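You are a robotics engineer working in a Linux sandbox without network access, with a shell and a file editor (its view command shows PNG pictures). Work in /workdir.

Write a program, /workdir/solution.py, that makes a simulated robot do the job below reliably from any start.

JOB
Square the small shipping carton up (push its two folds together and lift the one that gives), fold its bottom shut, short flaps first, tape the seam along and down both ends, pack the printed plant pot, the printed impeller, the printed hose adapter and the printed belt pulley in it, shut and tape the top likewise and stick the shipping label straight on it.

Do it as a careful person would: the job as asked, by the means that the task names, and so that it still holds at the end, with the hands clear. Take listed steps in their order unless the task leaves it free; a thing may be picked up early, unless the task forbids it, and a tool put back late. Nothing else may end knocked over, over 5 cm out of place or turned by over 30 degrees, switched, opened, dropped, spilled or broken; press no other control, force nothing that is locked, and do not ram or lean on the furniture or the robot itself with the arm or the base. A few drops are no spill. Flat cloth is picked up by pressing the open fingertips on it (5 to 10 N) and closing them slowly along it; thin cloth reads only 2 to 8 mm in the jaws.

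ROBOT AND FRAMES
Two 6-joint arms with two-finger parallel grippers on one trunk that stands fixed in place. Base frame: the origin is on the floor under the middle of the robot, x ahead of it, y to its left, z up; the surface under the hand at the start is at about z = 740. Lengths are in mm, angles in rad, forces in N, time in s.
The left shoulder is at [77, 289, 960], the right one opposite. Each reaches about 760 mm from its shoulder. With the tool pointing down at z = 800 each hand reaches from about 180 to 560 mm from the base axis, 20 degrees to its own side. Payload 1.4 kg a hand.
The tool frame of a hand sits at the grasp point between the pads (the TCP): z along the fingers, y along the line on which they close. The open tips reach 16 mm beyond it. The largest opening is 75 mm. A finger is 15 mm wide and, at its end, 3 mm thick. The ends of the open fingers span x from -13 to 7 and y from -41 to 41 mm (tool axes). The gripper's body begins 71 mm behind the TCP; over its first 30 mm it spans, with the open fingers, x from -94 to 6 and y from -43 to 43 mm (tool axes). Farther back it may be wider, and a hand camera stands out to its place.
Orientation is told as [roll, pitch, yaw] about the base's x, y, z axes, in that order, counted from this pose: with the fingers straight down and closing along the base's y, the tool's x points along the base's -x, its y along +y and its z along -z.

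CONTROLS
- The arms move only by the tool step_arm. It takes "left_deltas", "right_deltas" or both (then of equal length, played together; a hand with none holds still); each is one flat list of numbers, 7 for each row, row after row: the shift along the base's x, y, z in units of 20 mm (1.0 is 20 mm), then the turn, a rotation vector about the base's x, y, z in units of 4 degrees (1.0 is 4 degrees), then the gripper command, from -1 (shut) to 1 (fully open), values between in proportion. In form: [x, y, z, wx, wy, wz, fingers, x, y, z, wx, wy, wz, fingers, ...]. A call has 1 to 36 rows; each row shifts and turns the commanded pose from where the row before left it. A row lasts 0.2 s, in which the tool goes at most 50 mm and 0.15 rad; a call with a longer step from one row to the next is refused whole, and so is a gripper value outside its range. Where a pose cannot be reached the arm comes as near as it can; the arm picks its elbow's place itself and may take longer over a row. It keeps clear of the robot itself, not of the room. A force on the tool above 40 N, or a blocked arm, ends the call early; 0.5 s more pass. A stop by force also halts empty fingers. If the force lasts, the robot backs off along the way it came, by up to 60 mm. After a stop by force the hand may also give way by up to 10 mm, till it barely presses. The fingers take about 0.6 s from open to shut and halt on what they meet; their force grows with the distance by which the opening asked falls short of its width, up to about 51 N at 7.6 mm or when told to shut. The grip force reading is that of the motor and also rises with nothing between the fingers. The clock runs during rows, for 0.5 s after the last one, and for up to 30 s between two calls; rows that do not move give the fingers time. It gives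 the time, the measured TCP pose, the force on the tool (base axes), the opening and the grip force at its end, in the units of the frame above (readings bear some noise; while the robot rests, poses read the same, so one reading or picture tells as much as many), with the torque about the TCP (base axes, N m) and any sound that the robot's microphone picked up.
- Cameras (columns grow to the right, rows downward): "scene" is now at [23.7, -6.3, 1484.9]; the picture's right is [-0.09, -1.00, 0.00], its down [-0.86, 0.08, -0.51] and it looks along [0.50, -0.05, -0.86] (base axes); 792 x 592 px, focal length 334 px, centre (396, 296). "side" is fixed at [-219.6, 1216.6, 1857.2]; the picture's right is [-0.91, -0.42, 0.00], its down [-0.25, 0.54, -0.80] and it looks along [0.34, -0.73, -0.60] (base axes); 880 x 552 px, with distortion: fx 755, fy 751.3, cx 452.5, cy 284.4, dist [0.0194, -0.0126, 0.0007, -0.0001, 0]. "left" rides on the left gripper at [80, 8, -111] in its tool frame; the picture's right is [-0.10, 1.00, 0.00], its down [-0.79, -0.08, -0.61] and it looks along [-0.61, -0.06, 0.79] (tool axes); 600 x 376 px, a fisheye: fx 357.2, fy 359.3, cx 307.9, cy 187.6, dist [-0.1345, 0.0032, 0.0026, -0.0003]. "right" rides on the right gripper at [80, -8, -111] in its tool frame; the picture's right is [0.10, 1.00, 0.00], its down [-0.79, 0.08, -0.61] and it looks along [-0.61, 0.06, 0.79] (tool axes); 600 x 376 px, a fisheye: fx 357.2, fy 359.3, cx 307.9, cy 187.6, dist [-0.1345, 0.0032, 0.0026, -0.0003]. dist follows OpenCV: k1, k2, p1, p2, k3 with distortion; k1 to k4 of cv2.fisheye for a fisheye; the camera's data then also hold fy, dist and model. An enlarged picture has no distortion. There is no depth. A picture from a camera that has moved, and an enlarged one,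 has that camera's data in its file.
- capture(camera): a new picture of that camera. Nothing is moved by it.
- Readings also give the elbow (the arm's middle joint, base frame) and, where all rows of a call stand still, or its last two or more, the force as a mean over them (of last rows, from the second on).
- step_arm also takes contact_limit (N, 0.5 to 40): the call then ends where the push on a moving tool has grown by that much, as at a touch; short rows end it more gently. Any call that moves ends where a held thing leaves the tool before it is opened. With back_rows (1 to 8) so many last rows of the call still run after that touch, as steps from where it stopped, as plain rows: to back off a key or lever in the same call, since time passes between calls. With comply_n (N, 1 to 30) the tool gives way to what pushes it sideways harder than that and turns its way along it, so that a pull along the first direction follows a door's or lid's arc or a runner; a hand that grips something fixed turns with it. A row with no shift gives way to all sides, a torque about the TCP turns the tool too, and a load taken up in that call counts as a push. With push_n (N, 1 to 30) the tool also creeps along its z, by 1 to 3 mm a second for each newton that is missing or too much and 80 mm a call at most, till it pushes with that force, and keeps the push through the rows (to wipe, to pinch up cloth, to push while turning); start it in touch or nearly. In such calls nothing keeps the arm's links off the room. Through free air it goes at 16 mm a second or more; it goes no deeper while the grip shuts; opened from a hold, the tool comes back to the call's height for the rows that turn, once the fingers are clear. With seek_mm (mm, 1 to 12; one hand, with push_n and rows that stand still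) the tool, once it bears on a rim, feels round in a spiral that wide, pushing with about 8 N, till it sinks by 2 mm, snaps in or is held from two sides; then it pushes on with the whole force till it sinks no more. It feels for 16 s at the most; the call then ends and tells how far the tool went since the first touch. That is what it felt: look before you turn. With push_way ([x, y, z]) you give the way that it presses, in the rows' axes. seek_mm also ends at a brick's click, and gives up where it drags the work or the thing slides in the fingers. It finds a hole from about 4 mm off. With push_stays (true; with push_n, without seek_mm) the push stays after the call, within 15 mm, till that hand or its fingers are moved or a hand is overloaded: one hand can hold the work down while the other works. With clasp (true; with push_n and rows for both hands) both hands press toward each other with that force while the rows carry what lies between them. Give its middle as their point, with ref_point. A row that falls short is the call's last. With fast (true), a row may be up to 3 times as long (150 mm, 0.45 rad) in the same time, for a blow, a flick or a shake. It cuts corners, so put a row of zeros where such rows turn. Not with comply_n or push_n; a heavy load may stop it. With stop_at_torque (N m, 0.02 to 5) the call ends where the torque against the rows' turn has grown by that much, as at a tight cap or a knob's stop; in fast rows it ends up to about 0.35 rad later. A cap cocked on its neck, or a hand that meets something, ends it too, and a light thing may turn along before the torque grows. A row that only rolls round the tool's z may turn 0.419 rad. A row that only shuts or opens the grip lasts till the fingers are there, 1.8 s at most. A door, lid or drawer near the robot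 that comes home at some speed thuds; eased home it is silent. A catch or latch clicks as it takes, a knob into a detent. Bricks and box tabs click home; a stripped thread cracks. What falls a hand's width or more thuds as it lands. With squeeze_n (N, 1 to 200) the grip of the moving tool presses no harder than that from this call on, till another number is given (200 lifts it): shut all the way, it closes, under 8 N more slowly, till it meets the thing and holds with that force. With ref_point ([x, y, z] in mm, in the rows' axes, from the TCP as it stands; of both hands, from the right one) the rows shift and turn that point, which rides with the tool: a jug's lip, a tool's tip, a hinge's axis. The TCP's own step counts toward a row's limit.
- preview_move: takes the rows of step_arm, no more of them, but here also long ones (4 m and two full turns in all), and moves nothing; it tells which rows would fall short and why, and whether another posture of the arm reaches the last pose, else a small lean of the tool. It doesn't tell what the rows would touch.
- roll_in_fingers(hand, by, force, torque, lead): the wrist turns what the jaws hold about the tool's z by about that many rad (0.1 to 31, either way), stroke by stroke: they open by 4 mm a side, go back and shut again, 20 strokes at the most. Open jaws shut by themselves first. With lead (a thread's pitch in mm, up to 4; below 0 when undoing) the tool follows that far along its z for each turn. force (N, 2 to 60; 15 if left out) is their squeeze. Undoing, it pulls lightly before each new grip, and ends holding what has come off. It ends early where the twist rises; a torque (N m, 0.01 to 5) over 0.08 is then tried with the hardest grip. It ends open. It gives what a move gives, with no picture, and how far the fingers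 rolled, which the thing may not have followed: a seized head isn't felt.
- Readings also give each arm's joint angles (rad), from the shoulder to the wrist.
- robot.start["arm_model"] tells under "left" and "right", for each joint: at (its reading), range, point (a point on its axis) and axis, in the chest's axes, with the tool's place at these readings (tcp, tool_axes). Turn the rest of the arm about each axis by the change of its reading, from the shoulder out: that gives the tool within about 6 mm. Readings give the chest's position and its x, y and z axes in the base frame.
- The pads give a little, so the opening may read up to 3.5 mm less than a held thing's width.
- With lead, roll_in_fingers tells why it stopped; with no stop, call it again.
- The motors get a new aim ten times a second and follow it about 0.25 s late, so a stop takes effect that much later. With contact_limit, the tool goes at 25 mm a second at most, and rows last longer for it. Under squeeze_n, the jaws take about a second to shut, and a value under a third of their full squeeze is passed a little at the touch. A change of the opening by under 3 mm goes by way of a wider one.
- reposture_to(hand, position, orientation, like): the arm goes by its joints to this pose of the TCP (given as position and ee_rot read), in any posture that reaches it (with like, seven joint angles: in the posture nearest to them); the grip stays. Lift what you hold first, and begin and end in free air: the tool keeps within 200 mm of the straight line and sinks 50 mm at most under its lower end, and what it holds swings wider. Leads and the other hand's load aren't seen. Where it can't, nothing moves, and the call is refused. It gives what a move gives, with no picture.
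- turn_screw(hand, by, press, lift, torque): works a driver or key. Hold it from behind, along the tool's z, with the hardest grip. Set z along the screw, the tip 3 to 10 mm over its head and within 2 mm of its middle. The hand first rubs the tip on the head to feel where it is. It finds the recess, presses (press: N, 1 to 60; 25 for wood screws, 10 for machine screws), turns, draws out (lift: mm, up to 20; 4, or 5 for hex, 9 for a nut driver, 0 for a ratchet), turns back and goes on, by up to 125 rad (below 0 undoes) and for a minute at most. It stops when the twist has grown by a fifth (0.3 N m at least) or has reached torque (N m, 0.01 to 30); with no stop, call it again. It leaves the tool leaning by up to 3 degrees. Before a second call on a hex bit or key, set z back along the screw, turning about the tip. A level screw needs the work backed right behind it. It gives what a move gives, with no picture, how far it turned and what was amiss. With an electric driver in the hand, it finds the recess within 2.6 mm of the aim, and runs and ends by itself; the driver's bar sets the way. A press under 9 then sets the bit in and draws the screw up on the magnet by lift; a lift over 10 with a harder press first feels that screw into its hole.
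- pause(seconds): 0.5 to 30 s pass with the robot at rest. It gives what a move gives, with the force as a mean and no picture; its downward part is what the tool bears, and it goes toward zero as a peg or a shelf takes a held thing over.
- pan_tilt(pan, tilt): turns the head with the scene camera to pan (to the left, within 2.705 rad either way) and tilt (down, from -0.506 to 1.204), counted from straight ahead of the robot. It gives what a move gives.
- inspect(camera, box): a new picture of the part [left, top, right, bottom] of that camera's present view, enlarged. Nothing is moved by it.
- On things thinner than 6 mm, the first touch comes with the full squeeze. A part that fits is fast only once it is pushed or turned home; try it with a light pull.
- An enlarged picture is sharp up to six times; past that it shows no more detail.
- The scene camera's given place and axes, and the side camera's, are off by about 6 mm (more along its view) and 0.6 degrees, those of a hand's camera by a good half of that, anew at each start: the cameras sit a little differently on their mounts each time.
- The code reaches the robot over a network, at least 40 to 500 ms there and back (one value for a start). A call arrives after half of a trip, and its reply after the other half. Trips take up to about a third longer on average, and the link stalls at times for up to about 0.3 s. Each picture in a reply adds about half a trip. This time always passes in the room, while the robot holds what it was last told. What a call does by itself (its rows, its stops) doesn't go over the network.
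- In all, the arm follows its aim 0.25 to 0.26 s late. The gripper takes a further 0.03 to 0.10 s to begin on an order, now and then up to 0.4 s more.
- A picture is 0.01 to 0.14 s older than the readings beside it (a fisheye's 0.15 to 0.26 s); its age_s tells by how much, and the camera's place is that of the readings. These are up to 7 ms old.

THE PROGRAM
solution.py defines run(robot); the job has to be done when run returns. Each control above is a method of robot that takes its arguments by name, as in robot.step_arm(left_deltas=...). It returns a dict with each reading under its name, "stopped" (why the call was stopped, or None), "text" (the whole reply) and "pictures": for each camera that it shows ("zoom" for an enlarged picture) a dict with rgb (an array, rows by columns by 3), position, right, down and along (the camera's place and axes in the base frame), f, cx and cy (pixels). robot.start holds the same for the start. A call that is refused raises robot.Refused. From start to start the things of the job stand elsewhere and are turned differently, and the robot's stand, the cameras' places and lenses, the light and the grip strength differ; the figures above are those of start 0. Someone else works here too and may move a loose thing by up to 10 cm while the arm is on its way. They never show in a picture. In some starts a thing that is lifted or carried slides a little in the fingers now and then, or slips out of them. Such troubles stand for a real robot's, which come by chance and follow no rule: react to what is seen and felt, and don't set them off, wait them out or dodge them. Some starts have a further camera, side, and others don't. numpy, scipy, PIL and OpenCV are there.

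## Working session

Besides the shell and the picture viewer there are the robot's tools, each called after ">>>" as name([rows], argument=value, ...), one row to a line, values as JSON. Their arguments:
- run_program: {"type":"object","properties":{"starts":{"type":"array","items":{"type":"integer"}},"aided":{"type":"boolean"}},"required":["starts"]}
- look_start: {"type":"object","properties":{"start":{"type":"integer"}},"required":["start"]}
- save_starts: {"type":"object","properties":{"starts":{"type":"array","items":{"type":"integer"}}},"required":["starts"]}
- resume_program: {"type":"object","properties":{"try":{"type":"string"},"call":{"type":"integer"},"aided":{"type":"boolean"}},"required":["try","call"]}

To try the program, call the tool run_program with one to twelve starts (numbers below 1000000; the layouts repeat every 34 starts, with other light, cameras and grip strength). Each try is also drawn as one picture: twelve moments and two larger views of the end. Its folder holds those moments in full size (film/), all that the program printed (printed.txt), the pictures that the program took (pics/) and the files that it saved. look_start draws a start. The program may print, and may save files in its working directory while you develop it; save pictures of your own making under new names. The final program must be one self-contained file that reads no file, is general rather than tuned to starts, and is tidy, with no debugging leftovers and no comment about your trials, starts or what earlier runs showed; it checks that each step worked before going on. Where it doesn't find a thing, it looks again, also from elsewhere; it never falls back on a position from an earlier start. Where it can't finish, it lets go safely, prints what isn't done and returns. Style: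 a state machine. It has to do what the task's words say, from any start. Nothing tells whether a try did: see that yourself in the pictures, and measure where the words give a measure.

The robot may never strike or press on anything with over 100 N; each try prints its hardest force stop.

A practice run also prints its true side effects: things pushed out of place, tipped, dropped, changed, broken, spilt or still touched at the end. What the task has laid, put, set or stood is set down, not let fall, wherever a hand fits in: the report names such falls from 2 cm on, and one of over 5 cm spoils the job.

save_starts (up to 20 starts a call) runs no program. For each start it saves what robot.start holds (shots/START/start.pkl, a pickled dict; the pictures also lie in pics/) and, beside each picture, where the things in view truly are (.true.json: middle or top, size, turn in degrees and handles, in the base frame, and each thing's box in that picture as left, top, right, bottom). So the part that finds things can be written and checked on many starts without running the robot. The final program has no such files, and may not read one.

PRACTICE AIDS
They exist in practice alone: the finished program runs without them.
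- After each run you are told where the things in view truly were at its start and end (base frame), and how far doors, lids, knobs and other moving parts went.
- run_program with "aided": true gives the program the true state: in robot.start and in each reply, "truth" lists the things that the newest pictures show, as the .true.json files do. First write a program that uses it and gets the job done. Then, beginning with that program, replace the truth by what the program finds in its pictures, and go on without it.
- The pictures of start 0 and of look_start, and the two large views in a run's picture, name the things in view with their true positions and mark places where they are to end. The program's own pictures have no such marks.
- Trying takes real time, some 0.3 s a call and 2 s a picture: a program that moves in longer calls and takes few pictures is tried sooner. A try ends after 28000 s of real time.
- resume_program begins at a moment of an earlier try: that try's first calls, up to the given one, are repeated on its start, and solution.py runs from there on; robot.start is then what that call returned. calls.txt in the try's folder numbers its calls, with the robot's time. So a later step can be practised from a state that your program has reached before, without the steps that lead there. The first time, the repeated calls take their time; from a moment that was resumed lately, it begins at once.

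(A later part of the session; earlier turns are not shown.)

View /workdir/view/a.png

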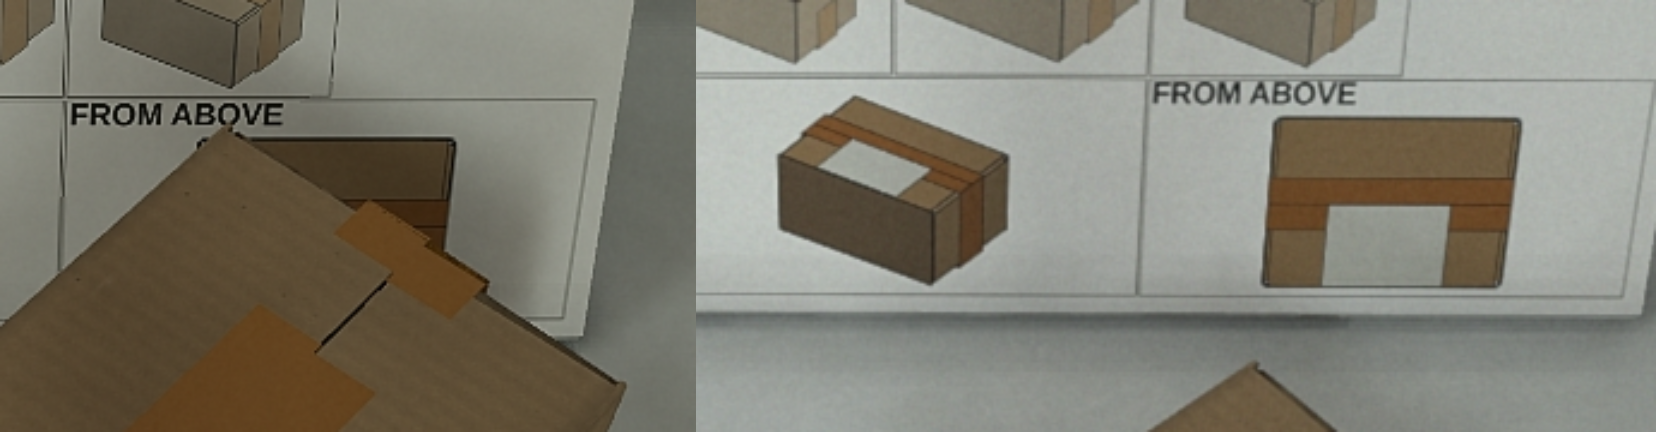

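```bash
cd /workdir; wc -l src/*.py; cat src/30_arms.py; cat dev/harness.py
```

```text
   155 src/00_geometry.py
   137 src/10_things.py
   392 src/20_vision.py
   314 src/30_arms.py
   191 src/40_poses.py
   192 src/50_plan.py
   851 src/60_job.py
  2232 total
# ---------------------------------------------------------------- the arms

LOWEST = vec(-2.583, -1.536, .035, -1.536, .035, -2.059)
HIGHEST = vec(3.019, 2.059, 3.054, 1.536, 3.107, 2.059)
STIFFNESS = vec(80, 80, 80, 10, 10, 10)                     # N m per rad
MOST_LEAD = 135.0                                           # an arm whose command leads by much more counts as blocked
UPPER_ARM, FOREARM, FOREARM_BEND = 264.0, math.hypot(245, 60), math.atan2(60, 245)
DOWN = np.diag([-1.0, 1.0, -1.0])
REST = np.radians([0, -30, 100, 35, 90, 0])
TIP = 16.0
SHUT, WIDE = 0.0, 75.0


class Aim(namedtuple("Aim", "position axes loads opening", defaults=((), None))):
    """Where the tool is to be, the (force, point) pairs that it is to exert there, and how far its fingers open."""

    @property
    def tip(self):
        return self.position + TIP * self.axes[:, 2]

    def shifted(self, shift):
        return Aim(self.position + shift, self.axes, tuple((force, at + shift) for force, at in self.loads), self.opening)

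    def back(self, distance):
        return self.free().shifted(-distance * self.axes[:, 2])

    def free(self):
        return self._replace(loads=())

    def pushing(self, force, at=None):
        return self._replace(loads=self.loads + ((force, self.tip if at is None else at),))

    def opened(self, opening):
        return self._replace(opening=opening)


def fingertip(point, tool, opening=None):
    return Aim(point - TIP * tool[:, 2], tool, (), opening)


# What a hand carries, in the tool's frame: spheres round it, its weight and where that acts.
Burden = namedtuple("Burden", "spheres weight centre")


def joints(hand, aim):
    """The joint angles for an aim, and how far it lies inside the arm's reach, roughly in mm."""
    side, x, z = SIDE[hand], aim.axes[:, 0], aim.axes[:, 2]
    wrist = aim.position - 166.3 * z - 44 * x - (60, 300 * side, 960)
    swing = math.atan2(wrist[1], wrist[0])
    out = vec(math.cos(swing), math.sin(swing), 0)
    yaw = math.asin(max(-1.0, min(1.0, z[1] * out[0] - z[0] * out[1])))
    pitch = (math.atan2(-z[2], z @ out) + math.pi / 2) % (2 * math.pi) - math.pi / 2
    ahead, up = wrist @ out - 20 - 74 * math.cos(pitch), wrist[2] + 74 * math.sin(pitch)
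    span = math.hypot(ahead, up)
    bend = math.acos(max(-1.0, min(1.0, (span ** 2 - UPPER_ARM ** 2 - FOREARM ** 2) / (2 * UPPER_ARM * FOREARM))))
    shoulder = math.atan2(ahead, up) - math.atan2(FOREARM * math.sin(bend), UPPER_ARM + FOREARM * math.cos(bend))
    elbow = bend + FOREARM_BEND
    under = -math.sin(pitch) * out - math.cos(pitch) * Z
    roll = math.atan2(x @ cross(z, under), x @ under)
    q = vec(-side * swing, shoulder, elbow, pitch - shoulder - elbow + math.pi / 2, math.pi / 2 + side * yaw, -side * roll)
    return q, min(200 * min((q - LOWEST).min(), (HIGHEST - q).min()), UPPER_ARM + FOREARM - span)


def links(hand, q):
    """The tool's pose at joint angles, with a point on each joint's axis, those axes, and the forearm's start."""
    side = SIDE[hand]
    out = vec(math.cos(q[0]), -side * math.sin(q[0]), 0)
    left = vec(-out[1], out[0], 0)
    fore, pitch = q[1] + q[2] - math.pi / 2, q[1] + q[2] + q[3] - math.pi / 2
    base = vec(60, 300 * side, 960)
    shoulder = base + 20 * out
    elbow = shoulder + UPPER_ARM * (math.sin(q[1]) * out + math.cos(q[1]) * Z)
    forward, over = math.cos(fore) * out - math.sin(fore) * Z, math.sin(fore) * out + math.cos(fore) * Z
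    knuckle = elbow + 245 * forward + 60 * over
    straight, up = math.cos(pitch) * out - math.sin(pitch) * Z, math.sin(pitch) * out + math.cos(pitch) * Z
    wrist = knuckle + 74 * straight
    yaw, roll = side * (q[4] - math.pi / 2), -side * q[5]
    z = math.cos(yaw) * straight + math.sin(yaw) * left
    y = math.cos(yaw) * left - math.sin(yaw) * straight
    x, y = math.sin(roll) * y - math.cos(roll) * up, math.cos(roll) * y + math.sin(roll) * up
    tool = Aim(wrist + 166.3 * z + 44 * x, np.column_stack([x, y, z]))
    points, turns = vec(base, shoulder, elbow, knuckle, wrist, wrist), vec(-side * Z, left, left, left, side * up, -side * z)
    return tool, points, turns, elbow + 50 * forward + 60 * over


def hand_spheres(opening):
    fingers = [(x, side * (opening / 2 + y), z, r) for side in (1, -1) for x, y, z, r in
               ((-3, 0, 8, 8), (-12, 2, -12, 13), (-8, 8, -45, 15), (-40, 11, -42, 15), (-72, 12, -58, 17))]
    return np.vstack([beads((-44, 0, -166), (-44, 0, -105), 32, 3), beads((10, 0, -110), (62, 0, -112), 10, 4), [(80, 0, -113, 22)],
                      [(x, y, -86, 23) for x in (-75, -44, -12) for y in (-24, 24)], fingers])


def arm_spheres(hand, q, opening=SHUT, burden=None):
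    """Spheres round an arm, from the shoulder out, its hand and what that carries."""
    tool, (_, shoulder, elbow, knuckle, wrist, _), turns, forearm = links(hand, q)
    share = np.arange(6)[:, None] / 5
    centres = np.vstack([shoulder + share[1:] * (elbow - shoulder), forearm + share * (knuckle - forearm),
                         (knuckle + wrist) / 2, wrist, wrist + 50 * SIDE[hand] * turns[4]])
    held = HAND_SPHERES[round(opening / 5)]
    held = held.copy() if burden is None else np.vstack([held, burden.spheres])
    held[:, :3] = tool.position + held[:, :3] @ tool.axes.T
    return np.vstack([np.column_stack([centres, ARM_RADII]), held])


ARM_RADII = vec([36, 36, 36, 40, 42] + [38] * 6 + [40, 33, 34])
HAND_SPHERES = [hand_spheres(opening) for opening in range(0, 80, 5)]


def within_reach(hand, aim):
    """The aim, leaning about its fingertips as far as the wrist's range asks for."""
    for _ in range(5):
        q = joints(hand, aim)[0]
        excess = q[3] - np.clip(q[3], LOWEST[3] + .025, HIGHEST[3] - .025)
        if abs(excess) < .003:
            break
        axes = rot(links(hand, q)[2][3], -.5 * math.degrees(excess)) @ aim.axes
        aim = aim._replace(position=aim.tip - TIP * axes[:, 2], axes=axes)
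    return aim


def command_for(hand, aim, burden=None):
    """The pose to command so that the soft joints, giving way to the loads, bring the tool to the aim."""
    loads = aim.loads + (((burden.weight * Z, aim.position + aim.axes @ burden.centre),) if burden else ())
    if not loads:
        return aim
    q = joints(hand, aim)[0]
    nominal, points, turns, _ = links(hand, q)
    give = sum((np.cross(at - points, force) * turns).sum(1) for force, at in loads) / 1000 / STIFFNESS
    lead = norm(links(hand, q + give)[0].position - nominal.position)
    bent = links(hand, q + give * MOST_LEAD / max(lead, MOST_LEAD))[0]
    return Aim(aim.position + bent.position - nominal.position, bent.axes)


def find_route(start, goal, room, wanted=28):
    """Joint angles that lead from start to goal, by two growing trees; room(q) is the clearance there."""
    ends = [(q, room(q) - 3) for q in (start, goal)]

    def is_free(a, b):
        count = math.ceil(np.abs(b - a).max() / .045) + 1
        for share in sorted(np.linspace(0, 1, count), key=lambda s: abs(s - .5)):
            q = a + share * (b - a)
            if room(q) < min(wanted, *(spare + 60 * np.abs(q - end).max() for end, spare in ends)):
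                return False
        return True

    if is_free(start, goal):
        return [goal]
    random = np.random.default_rng(1)
    trees = [[[start]], [[goal]]]
    for attempt in range(1500):
        grown, other = trees[attempt % 2], trees[1 - attempt % 2]
        target = start + random.random() * (goal - start) + random.normal(size=6) * .6 * min(1.5, .4 + attempt / 100) - vec(0, .3, 0, 0, 0, 0)
        target = np.clip(target, LOWEST + vec(1.2, .4, .5, .1, .3, .05), HIGHEST - vec(1.6, .3, .4, .1, .3, .05))
        branch = min(grown, key=lambda path: norm(path[-1] - target))
        target = branch[-1] + (target - branch[-1]) * min(1, .7 / norm(target - branch[-1]))
        if not is_free(branch[-1], target):
            continue
        grown.append(branch + [target])
        meeting = min(other, key=lambda path: norm(path[-1] - target))
        if is_free(target, meeting[-1]):
            path = (grown[-1] + meeting[::-1])[::1 if attempt % 2 == 0 else -1]
            short = [start]
            while len(path) > 1:
                path = path[next(i for i in range(len(path) - 1, 0, -1) if i == 1 or is_free(path[0], path[i])):]
                short.append(path[0])
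            return short[1:]
    return None


class Arms:
    """Moves the two arms and keeps track of what they were last told."""

    def __init__(self, robot):
        self.robot = robot
        self.reading = robot.start
        self.burden = dict.fromkeys(HANDS)
        self.opening = {hand: self.width(hand) for hand in HANDS}
        self.aim = {hand: self.pose(hand) for hand in HANDS}
        self.command = dict(self.aim)
        self.sounds = []

    def pose(self, hand):
        return Aim(vec(self.reading[hand + "_position"]), Rotation.from_euler("xyz", self.reading[hand + "_ee_rot"]).as_matrix() @ DOWN)

    def width(self, hand):
        return float(self.reading[hand + "_gripper_width"])

    def spheres(self, hand):
        return arm_spheres(hand, joints(hand, self.pose(hand))[0], max(0, min(WIDE, self.width(hand))), self.burden[hand])

    def note(self, reply):
        self.reading = reply
        self.sounds += [line for line in reply["text"].splitlines() if line.startswith("heard")]

    def pause(self, seconds):
        self.note(self.robot.pause(seconds=seconds))

    def move(self, speed=25, turn=7, squeeze=None, **ways):
        """Plays aims (one or a list for each hand) together, at so many mm and degrees a row at the most."""
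        ways = {hand: way if isinstance(way, list) else [way] for hand, way in ways.items()}
        rows = {hand: [] for hand in ways}
        for aims in zip(*ways.values()):
            deltas = {}
            for hand, aim in zip(ways, aims):
                before, after = self.command[hand], within_reach(hand, command_for(hand, aim, self.burden[hand]))
                deltas[hand] = (after.position - before.position, turn_between(before.axes, after.axes))
                self.aim[hand], self.command[hand] = aim, after
                self.opening[hand] = self.opening[hand] if aim.opening is None else aim.opening
            count = max(1, *(math.ceil(max(norm(shift) / speed, norm(angle) / turn)) for shift, angle in deltas.values()))
            for hand, (shift, angle) in deltas.items():
                rows[hand] += [[*shift / count / 20, *angle / count / 4, self.opening[hand] / WIDE * 2 - 1]] * count
        options = {"squeeze_n": squeeze} if squeeze else {}
        for first in range(0, len(next(iter(rows.values()))), 36):
            try:
                self.note(self.robot.step_arm(**{hand + "_deltas": [float(v) for row in rows[hand][first:first + 36] for v in row]
                                                 for hand in ways}, **options))
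                fault = self.reading["stopped"] or ("out of reach" in self.reading["text"] and "a pose was out of reach")
            except self.robot.Refused as refusal:
                fault = str(refusal)
            if fault:
                for hand in ways:
                    self.aim[hand] = self.command[hand] = self.pose(hand)
                raise Trouble(f"the move ended early: {fault}")

    def fingers(self, hand, opening, squeeze=200):
        """Opens or shuts the fingers and gives their width."""
        self.move(squeeze=squeeze, **{hand: self.aim[hand].opened(opening)})
        return self.width(hand)

    def beyond(self, hand, aim, point=None):
        """How far a point that rides with the tool, by default its tip, is from where the aim puts it."""
        point, pose = aim.tip if point is None else point, self.pose(hand)
        return pose.position + pose.axes @ aim.axes.T @ (point - aim.position) - point

    def touch(self, most=30, **feelers):
        """Feels along a way from an aim, for each hand (aim, way[, point]), till the tool bears on something.

        The command leads by 10 mm, and a tool that does not follow it is in touch. Gives how far along the way that is.
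        """
        depths = dict.fromkeys(feelers, 0.0)
        for _ in range(16):
            self.move(6, **{hand: aim.free().shifted((depths[hand] + 10) * way) for hand, (aim, way, *_) in feelers.items()})
            found = {hand: self.beyond(hand, aim, *point) @ way for hand, (aim, way, *point) in feelers.items()}
            if all(abs(found[hand] - depths[hand]) < 2.5 for hand in feelers):
                return found
            if max(found.values()) > most:
                break
            depths = found
        raise Trouble("nothing was felt where it should be")

    def settle(self, hand):
        """Takes out what the tool, in free air, has come to rest off its aim."""
        aim = self.aim[hand]
        error = aim.position - self.pose(hand).position
        if norm(error) > 2:
            self.move(**{hand: aim.shifted(.8 * error)})

    def resync(self, hand):
        """Tells the arm its aim afresh and in full, since a stop leaves it open what it was last told."""
        aim = self.aim[hand]
        with suppress(self.robot.Refused):
            self.note(self.robot.reposture_to(hand=hand, position=aim.position.tolist(), like=list(self.reading[hand + "_joint angles"]),
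                                              orientation=Rotation.from_matrix(aim.axes @ DOWN).as_euler("xyz").tolist()))
            self.command[hand] = aim

    def travel(self, obstacles, speed=36, **goals):
        """Brings hands to their aims through free air, round the obstacles and each other."""
        here = {hand: joints(hand, self.pose(hand))[0] for hand in HANDS}
        ways = {}
        for hand, goal in goals.items():
            q, spare = joints(hand, within_reach(hand, goal))
            if spare < 0:
                raise Trouble(f"the {hand} hand cannot reach {goal.position.round()}")
            other = OTHER[hand]
            beside = arm_spheres(other, here[other], self.opening[other], self.burden[other])

            def room(angles):
                spheres = arm_spheres(hand, angles, WIDE if goal.opening else self.opening[hand], self.burden[hand])
                wrist = spheres[12]
                return min(clearance(spheres, obstacles + TRUNK), separation(spheres, beside) - 20,
                           math.hypot(wrist[0] - 60, wrist[1] - 300 * SIDE[hand]) - 70 if wrist[0] > 0 else -1)

            route = find_route(np.clip(here[hand], LOWEST, HIGHEST), q, room)
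            if route is None:
                raise Trouble(f"no way found for the {hand} arm")
            ways[hand], here[hand] = self.spread(hand, [here[hand]] + route, speed), q
        if len(ways) == 2:
            count = max(map(len, ways.values()))
            both = {hand: way + way[-1:] * (count - len(way)) for hand, way in ways.items()}
            shapes = [[arm_spheres(hand, q, WIDE, self.burden[hand]) for q in both[hand]] for hand in HANDS]
            turns = [both] if min(map(separation, *shapes)) > 50 else [{hand: way} for hand, way in ways.items()]
        else:
            turns = [ways]
        for together in turns:
            self.move(48, 8.4, **{hand: [links(hand, q)[0].opened(goals[hand].opening) for q in way[:-1]] + [goals[hand]]
                                  for hand, way in together.items()})

    @staticmethod
    def spread(hand, route, speed):
        """One set of joint angles a row along a route, slower at its corners and ends."""
        rows = []
        for a, b in zip(route, route[1:]):
            poses = [links(hand, q)[0] for q in np.linspace(a, b, 9)]
            count = 8 * max(max(norm(p.position - o.position) / speed, norm(turn_between(o.axes, p.axes)) / (speed / 4.7))
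                            for o, p in zip(poses, poses[1:]))
            pace = np.r_[.5, np.ones(max(0, math.ceil(count - 1))), .5]
            rows += [a + share * (b - a) for share in np.cumsum(pace) / pace.sum()]
        return rows


def rest_aim(hand):
    return links(hand, REST)[0]




# ---- development harness
import pickle as _pk, sys as _sys, glob as _glob, traceback as _tb, os as _os, json as _json
np.set_printoptions(precision=1,suppress=True,linewidth=170)
def _log(*a):
    with open('log.txt','a') as f: f.write(' '.join(map(str,a))+'\n')
_I=lambda v:','.join('%d'%round(float(x)) for x in v)
class _Rec:
    def __init__(s,robot): s._r=robot; s.Refused=robot.Refused; s.start=robot.start; s.n=0; s.truth={}; s.fresh={}
    def __getattr__(s,name):
        def f(**kw):
            s.n+=1; rep=getattr(s._r,name)(**kw)
            if rep.get('pictures'): s.fresh={t['name']:t for t in rep.get('truth',[])}; s.truth.update(s.fresh)
            for l in rep['text'].split('\n'):
                if l.startswith('heard') or 'out of reach' in l or 'stopped in' in l: _log('   !',l[:180])
            return rep
        return f
def _caller():
    f=_sys._getframe(2)
    while f and not isinstance(f.f_locals.get('self'),Job) or f.f_code.co_name in ('travel','rest','feel','press'): f=f.f_back
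    return '%s:%d'%(f.f_code.co_name[:10],f.f_lineno-_L0)
_L0=Job.run.__code__.co_firstlineno-int(_JOBLINE)
_move=Arms.move
def _lmove(s,*a,**k):
    try: _move(s,*a,**k)
    finally:
        o='#%d %ds %s %s'%(s.robot.n,s.reading['time_s'],_caller(),_sys._getframe(1).f_code.co_name[:3])
        for h in HANDS:
            if h in k:
                pt=s.aim[h].loads[0][1] if s.burden[h] and s.burden[h].weight>2 and s.aim[h].loads else None
                o+=' |%s %s e%s F%s w%.1f'%(h[0],_I(s.pose(h).tip),_I(s.beyond(h,s.aim[h],pt)),_I(s.reading[h+'_wrist_force']),s.width(h))
        _log(o)
Arms.move=_lmove
def _tc(R):
    T=R.fresh; N='small shipping carton'; o=''
    if N in T: o='C %s y%s t%s '%(_I(T[N]['centre']),T[N].get('yaw'),T[N].get('tilt'))
    if N+' inside' in T: o+='in %s '%_I(T[N+' inside']['top'])
    return o+' '.join('%s=%d'%(''.join(w[0] for w in n[22:].replace(' flap','').split()),t['now']) for n,t in sorted(T.items()) if n.startswith(N) and 'now' in t)
def _wrap(name,show):
    g=globals()[name]
    def f(*a,**k):
        r=g(*a,**k); _log('   >',name,'#%d'%_R.n,show(r,a)); return r
    globals()[name]=f
_T=lambda n:(lambda t:t and _I(t['centre'])+' y%s t%s'%(t.get('yaw'),t.get('tilt')))(_R.fresh.get(n))
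_wrap('fit_carton',lambda r,a:'%s %s q%.2f | %s'%(_I(r[0]),r[1],r[2],_tc(_R)))
_wrap('find_flat',lambda r,a:'%s | %s'%(r and _I(r),_T('small shipping carton')))
_wrap('find_gun',lambda r,a:'%s | %s'%(r and _I(r),_T(next((k for k in _R.fresh if 'gun' in k),''))))
_wrap('find_label',lambda r,a:'%s | %s'%(r and _I(r),_T('shipping label')))
_wrap('refine_gun',lambda r,a:'%s from %s | %s'%(r and _I(r),_I(a[1]),_T(next((k for k in _R.fresh if 'gun' in k),''))))
_wrap('refine_part',lambda r,a:'%s %s from %s | %s'%(a[1].name,r and _I(r),_I(a[2]),_T('printed '+a[1].name)))
_cv=Job.carton_view
def _lcv(s,*a):
    v=_cv(s,*a)
    if _sys._getframe(1).f_code.co_name not in ('look_at_carton','check_carton','stand_up','turn_over','look_at_lying_carton'): _log('   > view #%d'%_R.n,_tc(_R))
    return v
Job.carton_view=_lcv
class _Pk(_pk.Pickler):
    def persistent_id(s,o):
        if o is _R: return 'robot'
        if isinstance(o,Part): return 'part:'+o.name
        if isinstance(o,type) and globals().get(o.__name__) is o and o is not Rotation: return 'class:'+o.__name__
class _Un(_pk.Unpickler):
    def persistent_load(s,k): return _R if k=='robot' else globals()[k[6:]] if k[0]=='c' else next(p for p in PARTS if p.name==k[5:])
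def _key(r): return [round(float(x),1) for x in [r['time_s'],*r['left_position'],*r['right_position']]]
def run(robot):
    global _R
    _R=_Rec(robot); job=None
    try:
        if robot.start['time_s']>1:
            best=min(((abs(vec(_json.load(open(f)))-_key(robot.start))@vec(.2,1,1,1,1,1,1),-_os.path.getmtime(f),f) for f in _glob.glob('/workdir/runs/*/snap_*.json')))
            f=best[2][:-4]+'pkl'; job,_R.n=_Un(open(f,'rb')).load(); _log('resumed',f,round(best[0],1),job.state); job.arms.reading=robot.start
            globals()["job"]=job; exec(_PATCH,globals())
        else: job=Job(_R)
        step=Job.step
        def lstep(s):
            _log('== %s call %d'%(s.state,_R.n)); name='snap_%03d_%s'%(_R.n,s.state)
            s.arms.reading={k:v for k,v in s.arms.reading.items() if k!='pictures'}
            if s.eyes.camera: s.eyes.camera.rgb=None
            _Pk(open(name+'.pkl','wb')).dump((s,_R.n)); _json.dump(_key(s.arms.reading),open(name+'.json','w'))
            if s.state==_STOP: raise SystemExit
            step(s)
            if s.state=='make_room' and name.endswith('survey'):
                p,sc=s.plan,s.scene; _log('plan',*map(_I,(p.squaring,p.square_on,p.taping,p.parking)),'bench',_I(sc.bench),'board',sc.board and _I(sc.board),'mount',s.eyes.mount)
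                _pk.dump({**{k:getattr(sc,k) and tuple(getattr(sc,k)) for k in ('bench','board','feeder','gun','carton')},'parts':{p.name:tuple(v) for p,v in sc.parts.items()}},open('scene.pkl','wb'))
        Job.step=lstep; job.run(); _log('== end',job.state)
    except SystemExit: _log('== stopped')
    except Exception: _log('== EXC',_tb.format_exc()[-700:])
_wrap('refine_grip',lambda r,a:'%s'%(r and turn_between(a[2].axes,r.axes)))
_wrap('refine_label',lambda r,a:'%s from %s | %s %s'%(r and np.array(r),np.array(a[2]),_T('shipping label'),_tc(_R)))
_sd=Job.set_down
def _lsd(s,*a):
    r=_sd(s,*a); s.eyes.robot.capture(camera='scene'); _log('   > parts',[(n[8:12],_I(t['centre']),t.get('tilt')) for n,t in _R.fresh.items() if n.startswith('printed')],_tc(_R)[:50]); return r
Job.set_down=_lsd
def _stepwise(job,every=2,cam='side'):
    move=Arms.move
    def m(*a,**k):
        L=[v for v in k.values() if isinstance(v,list)]
        n=len(L[0]) if L else 1
        if _sys._getframe(1).f_code.co_name in ('travel','touch'): return move(*a,**k)
        for i in range(0,n,every):
            move(*a,**{h:(v[i:i+every] if isinstance(v,list) else v) for h,v in k.items()})
            p=_R.capture(camera=cam)['pictures'][cam]; _log('   > step #%d'%_R.n,_tc(_R))
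    Arms.move=m
_wrap('find_posture',lambda r,a:r[1])
def print(*a): _log('## ',*a)
_rs=Arms.resync
def _lrs(s,h):
    e=s.beyond(h,s.aim[h]); _rs(s,h); _log('   > resync',h,_I(e),'->',_I(s.beyond(h,s.aim[h])),s.reading['text'][:60].replace('\n',' '))
Arms.resync=_lrs
```

```bash
cd /workdir; sed -n 1,420p src/60_job.py
```

```text
# ---------------------------------------------------------------- the job

STEPS = ("square the carton up", "fold its bottom shut", "tape its bottom", "pack the parts", "fold its top shut", "tape its top",
         "put the tape gun back", "stick the label on")
MOST_VISITS = {"make_room": 8, "turn_over": 10, "pack": 14, "recover": 16}          # 5 for any other state

CLASP = 5.5                             # the force with which the hands hold the carton between them

Carried = namedtuple("Carried", "hand part spot tilt")


def together(aims_of, values):
    """Lists of aims for both hands, one for each value."""
    return {hand: [aims_of(hand, value) for value in values] for hand in HANDS}


class Job:
    """The state machine. A state does one step and returns the name of the next one."""

    def __init__(self, robot):
        self.arms = Arms(robot)
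        self.eyes = Eyes(robot, self.arms)
        self.scene = Scene()
        self.plan = self.gun_home = None
        self.state = self.retry = "survey"
        self.visits = Counter()
        self.undone = list(STEPS)
        self.top = UPSIDE_DOWN          # the height of the face that is being shut
        self.hold = None                # how the left hand holds the long flaps down
        self.grip = None                # how the right hand holds the gun
        self.carried = None             # the part that a hand holds
        self.skew = None                # how the left hand holds the label
        self.fallen_in = None           # a part that left the hand over the carton
        self.packed = []

    def run(self):
        while self.state != "done":
            self.step()
        print("Not done: " + "; ".join(self.undone) if self.undone else "The job is done.")

    def step(self):
        """Runs one state. After trouble the job recovers and goes on at self.retry, by default that same state."""
        state = self.state
        self.visits[state, self.top] += 1
        if self.visits[state, self.top] > MOST_VISITS.get(state, 5):
            state = "give_up"
        if state != "recover":
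            self.retry = state
        try:
            self.state = getattr(self, state)()
        except Trouble as trouble:
            print(f"{state}: {trouble}")
            self.state = "recover"

    def finished(self, step):
        self.undone = [other for other in self.undone if other != step]

    # ------------------------------------------------------------ when something goes wrong

    def recover(self):
        self.let_go()
        for part in PARTS if self.plan else ():
            if part not in self.scene.parts and part not in self.packed:
                self.look_for_lost(part)
        return self.retry

    def give_up(self):
        """Leaves the hands free and the gun where it was found."""
        self.hold = None
        for tidy_up in (self.let_go, self.return_label, self.let_go) + (self.return_gun, self.let_go) * 2 * bool(self.gun_home):
            with suppress(Trouble):
                tidy_up()
        return "done"

    def return_label(self):
        if self.skew is not None:
            over = label_aim(Spot(*self.scene.feeder.at(20)[:2], self.scene.feeder.yaw), LABEL_HEIGHT + 20, self.skew, 35)
            self.travel(left=over.shifted(70 * Z))
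            self.arms.move(8, left=over)
            self.skew = self.arms.burden["left"] = None

    def let_go(self):
        """Draws the hands back, puts down what they still hold and brings them to rest."""
        arms = self.arms
        arms.pause(1.5)
        if self.grip and arms.width("right") < 10:
            self.grip = arms.burden["right"] = None
        if self.carried and arms.width(self.carried.hand) < 10:
            self.fallen_in = self.carried.part if self.over_carton(arms.pose(self.carried.hand).tip, 10) else None
            arms.burden[self.carried.hand] = self.carried = None
        if self.skew is not None and arms.width("left") < .12:
            self.skew = arms.burden["left"] = None
        hands = ("right",) if self.hold else HANDS
        if self.hold:
            arms.move(8, left=self.hold)
        for hand in hands:
            with suppress(Trouble):
                self.draw_back(hand)
        if self.grip:
            self.lay_gun(self.plan.parking)
        if self.carried:
            self.stand_part(self.carried.spot)
        for hand in hands:
            self.rest(hand)
            arms.resync(hand)

    def draw_back(self, hand):
        """Frees the fingers of a sheet that they pinch, or lifts the hand off the work and out of the carton."""
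        arms, here = self.arms, self.arms.pose(hand)
        if norm(here.position - rest_aim(hand).position) < 40:
            return
        if not arms.burden[hand] and arms.opening[hand] == SHUT and .12 < arms.width(hand) < 6:
            arms.move(8, **{hand: here})
            arms.fingers(hand, 22)
            arms.move(15, **{hand: here.back(70)})
        else:
            rim = TABLE + self.scene.carton_size[1][2] if self.over_carton(here.tip, -5) else TABLE
            arms.move(12, **{hand: [here.back(10), here.back(10).shifted(max(45, rim + 35 - here.tip[2]) * Z)]})

    def look_for_lost(self, part):
        """A part that has left the hand is on the table, or in the carton if it was over that."""
        try:
            self.look_for_part(part)
        except Trouble:
            if part != self.fallen_in:
                raise
        if self.retry == "pack" and (part not in self.scene.parts or self.over_carton(self.scene.parts[part].origin, 20)):
            self.scene.parts.pop(part, None)
            self.packed.append(part)

    def over_carton(self, point, margin):
        carton = self.scene.carton
        return carton is not None and (np.abs((point - carton.origin) @ carton.axes)[:2] < vec(END, FLANK) + margin).all()

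    # ------------------------------------------------------------ moving and looking

    def travel(self, without=None, speed=36, **goals):
        if clearance(Sweep(goals.items()).spheres, self.scene.fixed_boxes()) < -6:
            raise Trouble("something stands where the hand is to go")
        table = [table_box(self.scene.bench)] if self.scene.bench else []
        self.arms.travel(self.scene.boxes(without) + table, speed, **goals)

    def rest(self, *hands):
        self.travel(**{hand: rest_aim(hand) for hand in hands})

    def search(self, what, finder):
        """Looks for a thing from straight ahead, then with the head turned, then from the resting hands."""
        found = finder(self.eyes.overview())
        for pan in () if found else (-.45, .45, 0):
            view = self.eyes.view(self.eyes.picture(pan, 1.05))
            found = found or finder(view)
        for hand in HANDS:
            if not found and not self.arms.burden[hand] and self.arms.pose(hand).position[2] > 1150:
                found = finder(self.eyes.from_hand(hand))
        if not found:
            raise Trouble(f"the {what} was not found")
        return found

    def look_for_gun(self):
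        rough = self.search("tape gun", lambda view: find_gun(view, self.scene.bench))
        self.scene.gun = find_gun(self.eyes.close_up(rough.at(0, 0, 30), 260), self.scene.bench) or rough

    def without_gun(self, view):
        """Strikes the gun out of a view, since it has the colours of the carton and of a part."""
        view.hide([box.corners() for box in gun_boxes(self.scene.gun)] if self.scene.gun else [])
        return view

    def look_for_part(self, part, view=None):
        def finder(view):
            return find_part(self.without_gun(view), part, self.scene.bench)

        self.scene.parts[part] = view and finder(view) or self.search(part.name, finder)

    def look_for_label(self):
        bench = self.scene.bench
        label = find_label(self.eyes.close_up(bench.at(270, 150, 60), 330), bench) or self.search("label", lambda view: find_label(view, bench))
        self.scene.feeder = Spot(*label.at(-LABEL_AHEAD)[:2], label.yaw)
        return label

    def carton_view(self, height=80):
        """A close-up of the carton, with other things of its colours struck out."""
        view = self.eyes.close_up(self.scene.carton.at(0, 0, height), 320)
        view.hide(board_pictures(self.scene.board, 16) if self.scene.board else [])
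        return self.without_gun(view)

    def look_at_carton(self, shape, *extra, least=.75):
        """Updates the carton's spot and gives the shape's extra values."""
        view = self.carton_view()
        spot, values, quality = fit_carton(view, self.scene.carton, shape, extra)
        if quality < .88 or spot.off(self.scene.carton)[0] > 20:
            spot, values, quality = max((spot, values, quality), fit_carton(view, self.scene.carton, shape, extra, 100), key=lambda fit: fit[2])
        if quality < least:
            raise Trouble("the carton does not look as it should")
        self.scene.carton = spot
        return values

    # ------------------------------------------------------------ getting ready

    def survey(self):
        scene = self.scene
        self.travel(**{hand: rest_aim(hand).opened(SHUT) for hand in HANDS})
        view = self.eyes.calibrate()
        scene.bench = find_bench(view) or self.search("table", find_bench)
        scene.carton = find_flat(view, scene.bench) or self.search("carton", lambda other: find_flat(other, scene.bench))
        self.look_for_gun()
        self.look_for_label()
        for part in PARTS:
            self.look_for_part(part, view)
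        view.hide([scene.carton.put(corners(FLAT_LOW, FLAT_HIGH))])
        scene.board = find_board(view, scene.bench)
        self.plan = Plan(scene)
        return "make_room"

    def make_room(self):
        """Sets aside the parts that stand where the work is to be done."""
        for part in PARTS:
            self.set_aside(part)
        return "fetch_gun"

    def set_aside(self, part):
        """Moves a part to a better spot, if it needs one."""
        hand, spot = self.plan.better_spot(part)
        if spot:
            self.pick(hand, part, TILTS)
            self.stand_part(spot)
            self.rest(hand)

    def stand_part(self, spot):
        """Stands the part that is carried on the table."""
        hand, part, _, tilt = self.carried
        way, _, _ = best_grasp(hand, part, spot, (tilt,), self.scene.boxes())
        self.travel(**{hand: part_aim(part, spot, way, tilt, 60)})
        self.set_down(hand, part_aim(part, spot, way, tilt, 10))
        self.scene.parts[part] = spot
        self.arms.move(**{hand: part_aim(part, spot, way, tilt, 75)})

    def reach_round(self, hand, aim_of, spot, refine, thing):
        """Brings the open fingers round a thing, by the hand's camera and by the feel of the table.

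        aim_of(spot) is the grip on it. Gives that grip as it turned out, or None where the thing is not at the spot.
        """
        arms = self.arms
        self.travel(**{hand: aim_of(spot).shifted(66 * Z)})
        seen = refine(self.eyes.from_hand(hand), spot, None)
        if seen and 15 < seen.off(spot)[0] < 45:
            spot = seen
            self.travel(thing, **{hand: aim_of(spot).shifted(66 * Z)})
            seen = refine(self.eyes.from_hand(hand), spot, None)
        if not seen or seen.off(spot)[0] > 15:
            return None
        spot = Spot(*(spot.origin + .6 * (seen.origin - spot.origin - arms.beyond(hand, arms.aim[hand])))[:2], spot.yaw)
        height = 14
        for _ in range(2):              # a touch well above the table may be a finger that has landed on the thing
            grip = aim_of(spot)
            low = grip.shifted((TABLE + height + 12 - grip.tip[2]) * Z)
            arms.move(12, **{hand: [low.shifted(22 * Z), low]})
            height += 12 - arms.touch(height + 40, **{hand: (low, -Z)})[hand] - 7 * abs(grip.axes[2, 0])
            arms.move(**{hand: grip.shifted((height + 5) * Z)})
            spot = seen = refine(self.eyes.from_hand(hand), seen, height)
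            if not seen or norm(aim_of(seen).tip - grip.tip) > 25:
                arms.move(15, **{hand: low.shifted(50 * Z)})
                return None
            if height < 10:
                break
        grip = aim_of(seen).shifted((height + 3) * Z)
        arms.move(8, **{hand: grip})
        arms.settle(hand)
        return grip

    def pick(self, hand, part, tilts):
        """Picks a part up, with the tool leaning by one of the tilts."""
        arms, scene, spot = self.arms, self.scene, self.scene.parts[part]
        way, tilt, _ = best_grasp(hand, part, spot, tilts, scene.boxes(part))
        try:
            grip = self.reach_round(hand, lambda at: part_aim(part, at, way, tilt, opening=WIDE), spot,
                                    lambda view, at, height: refine_part(view, part, at, height), part)
        finally:
            del scene.parts[part]
        if not grip:
            raise Trouble(f"the {part.name} was not under the hand")
        self.carried, arms.burden[hand] = Carried(hand, part, spot, tilt), part_burden(part, tilt)
        arms.fingers(hand, SHUT, 22)
        arms.move(15, **{hand: grip.shifted(70 * Z).opened(SHUT)})
        self.check_carried()

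    def check_carried(self):
        if self.arms.width(self.carried.hand) < 10:
            raise Trouble(f"the {self.carried.part.name} is not in the hand")

    def set_down(self, hand, aim):
        """Lowers a part from just above till it stands, and lets go."""
        arms = self.arms
        arms.move(12, **{hand: aim.shifted(8 * Z)})
        depth = arms.touch(**{hand: (aim, -Z)})[hand]
        arms.move(**{hand: aim.shifted((1 - depth) * Z)})
        self.check_carried()
        self.carried = arms.burden[hand] = None
        arms.fingers(hand, min(WIDE, arms.width(hand) + 12))

    def fetch_gun(self):
        """Lays the gun down near by, turned so that it can be taken up the way in which it works."""
        self.look_for_gun()
        self.carry_gun(self.plan.parking)
        return "align"

    def carry_gun(self, spot):
        self.take_gun(best_gun_grip([self.scene.gun, spot], self.scene.boxes("gun")))
        self.lay_gun(spot)
        self.rest("right")

    def take_gun(self, grip):
        arms, scene = self.arms, self.scene
        aim = self.reach_round("right", lambda spot: gun_grip_aim(spot, grip, 0, 60), scene.gun, refine_gun, "gun")
        if not aim:
            raise Trouble("the tape gun was not under the hand")
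        if not 17 < arms.fingers("right", SHUT) < 27:
            arms.fingers("right", 60)
            raise Trouble("the tape gun was not gripped")
        self.gun_home = self.gun_home or scene.gun
        self.grip, arms.burden["right"], scene.gun = grip, gun_burden(grip), None
        arms.move(10, right=aim.shifted(75 * Z).opened(SHUT))

    def lay_gun(self, spot):
        arms = self.arms
        self.travel(speed=26, right=gun_grip_aim(spot, self.grip, 70))
        arms.move(12, right=gun_grip_aim(spot, self.grip, 15))
        arms.move(5, right=gun_grip_aim(spot, self.grip, 0))
        arms.burden["right"] = None
        arms.move(5, right=gun_grip_aim(spot, self.grip, -1))
        arms.fingers("right", 56)
        arms.move(18, right=gun_grip_aim(spot, self.grip, 80))
        self.grip, self.scene.gun = None, spot

    def look_for_flat(self):
        self.scene.carton = self.search("flat carton", lambda view: find_flat(view, self.scene.bench))
        self.scene.carton_size = (FLAT_LOW, FLAT_HIGH)
        return self.scene.carton

    def slide(self, goal, aim_of, height, shape):
        """Slides the carton over the table, under a fingertip of each hand."""
        arms, start = self.arms, self.scene.carton
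        self.travel(**{hand: aim_of(hand, start, height + 35) for hand in HANDS})
        self.check_carton(shape)
        depths = arms.touch(**{hand: (aim_of(hand, start, height + 2), -Z) for hand in HANDS})

        def dragging(hand, share):
            aim, ahead = (aim_of(hand, start.towards(goal, s), height + 2 - depths[hand]) for s in (share, share + .01))
            return aim.pushing(-5 * Z + (2.2 * unit(ahead.tip - aim.tip) if share else 0))

        arms.move(8, **together(dragging, np.linspace(0, 1, 2 + int(start.off(goal)[1] / 8))))
        self.scene.carton = goal
        arms.move(12, **together(lambda hand, lift: aim_of(hand, goal, height + lift), (4, 40)))
        self.rest(*HANDS)

    def align(self):
        """Slides the flat carton to where it can be squared."""
        flat, goal = self.look_for_flat(), self.plan.squaring
        distance, angle = flat.off(goal)
        if self.plan.squaring_cost(flat) < self.plan.squaring_cost(goal) + 100 * self.visits["align", self.top] or distance < 8 and angle < 3:
            return "square"
        self.slide(goal, drag_aim, 10, [corners(FLAT_LOW, FLAT_HIGH)])
        return "align"

    def check_carton(self, bodies):
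        """Makes sure, with the hands already near, that the carton is still where it was seen."""
        view, carton = self.carton_view(40), self.scene.carton
        here, _, quality = fit_carton(view, carton, lambda: bodies)
        if quality < .85:
            here = max((here, _, quality), fit_carton(view, carton, lambda: bodies, (), 100), key=lambda fit: fit[2])[0]
        distance, angle = here.off(carton)
        if distance > 16 or angle > 8:
            self.scene.carton = here
            raise Trouble("the carton has been moved")

    # ------------------------------------------------------------ squaring and turning the carton

    def pin(self, flat):
        """Wedges the left fingertips in between the near flaps, while the right ones keep the carton from sliding."""
        arms = self.arms
        depths = arms.touch(left=(pin_aim(flat, -108, 18), -Z), right=(hold_aim(flat, 18), -Z))
        upper, hold = 18 - depths["left"], hold_aim(flat, 18 - depths["right"]).pushing(-11 * Z)
        arms.move(10, right=hold)
        for below in (6, 8, 4.5, 9):
            arms.move(10, left=[pin_aim(flat, -112, upper + 14), pin_aim(flat, -148, upper + 10), pin_aim(flat, -148, upper - below + 1)])
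            error = arms.beyond("left", pin_aim(flat, -148, upper - below))[2]
            arms.move(4, left=pin_aim(flat, -117, upper - below - .5 * error))
            across = (arms.pose("left").tip - flat.origin) @ flat.across
            arms.move(4, left=pin_aim(flat, across, upper - 8).pushing(3 * flat.across - 10 * Z))
            if 6.5 < TABLE + upper - arms.pose("left").tip[2] < 13:
                return pin_aim(flat, across, upper - 8)
            arms.move(10, left=pin_aim(flat, -148, upper + 10))
        raise Trouble("the fingertips did not get in between the flaps")

    def square(self):
        """Pins the lower wall by its flap, and feels for the fold that gives."""
        arms, flat, self.retry = self.arms, self.scene.carton, "align"
        self.travel(left=pin_aim(flat, -108, 45), right=hold_aim(flat, 45))
        self.check_carton([corners(FLAT_LOW, FLAT_HIGH)])
        pin = self.pin(flat).pushing(3 * flat.across - 15 * Z)
        arms.move(left=[pin] * 2, right=[hold_aim(flat, 45), fold_aim(flat, 0, 170, 40)])
        height = 9 - arms.touch(right=(fold_aim(flat, 0, 167, 6), -Z))["right"]
        arms.move(8, right=fold_aim(flat, 0, 165, height))
        depth = arms.touch(right=(fold_aim(flat, 0, 156, height), flat.along))["right"]
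        stages = [(angle, 152 - angle / 18) for angle in (0, 0, 5, 10, 20, 35, 50, 70, 90, 105, 120, 135, 137)]
        return self.raise_fold(pin, Spot(*flat.at(depth - 4)[:2], flat.yaw), height, stages, 8)

    def raise_fold(self, pin, flat, height, stages, seconds):
        """Pushes the end wall up, by (angle, radius), and holds it well past square, since it springs back."""
        arms, radius, self.retry = self.arms, stages[-1][1], "stand_up"

        def raising(hand, stage):
            angle = stage[0]
            way = np.interp(angle, (15, 50), (1, sin(angle))) * (flat.along - .38 * flat.across) + min(0, cos(angle)) * Z
            push = np.interp(angle, (10, 45, 120, 135), (7, 2.5, 2.5, 3.5)) * way
            return pin.pushing(-.8 * level(push)) if hand == "left" else fold_aim(flat, *stage, height).pushing(push)

        self.scene.carton_size = (vec(-END, -TUBE, 0), vec(END, TUBE, 2 * FLANK))
        arms.move(7, **together(raising, stages))
        arms.pause(seconds)
        arms.move(12, left=[pin] * 5, right=[fold_aim(flat, angle, radius + 5, height) for angle in (125, 110, 95, 80)] + [fold_aim(flat, 62, 177, height)])
```

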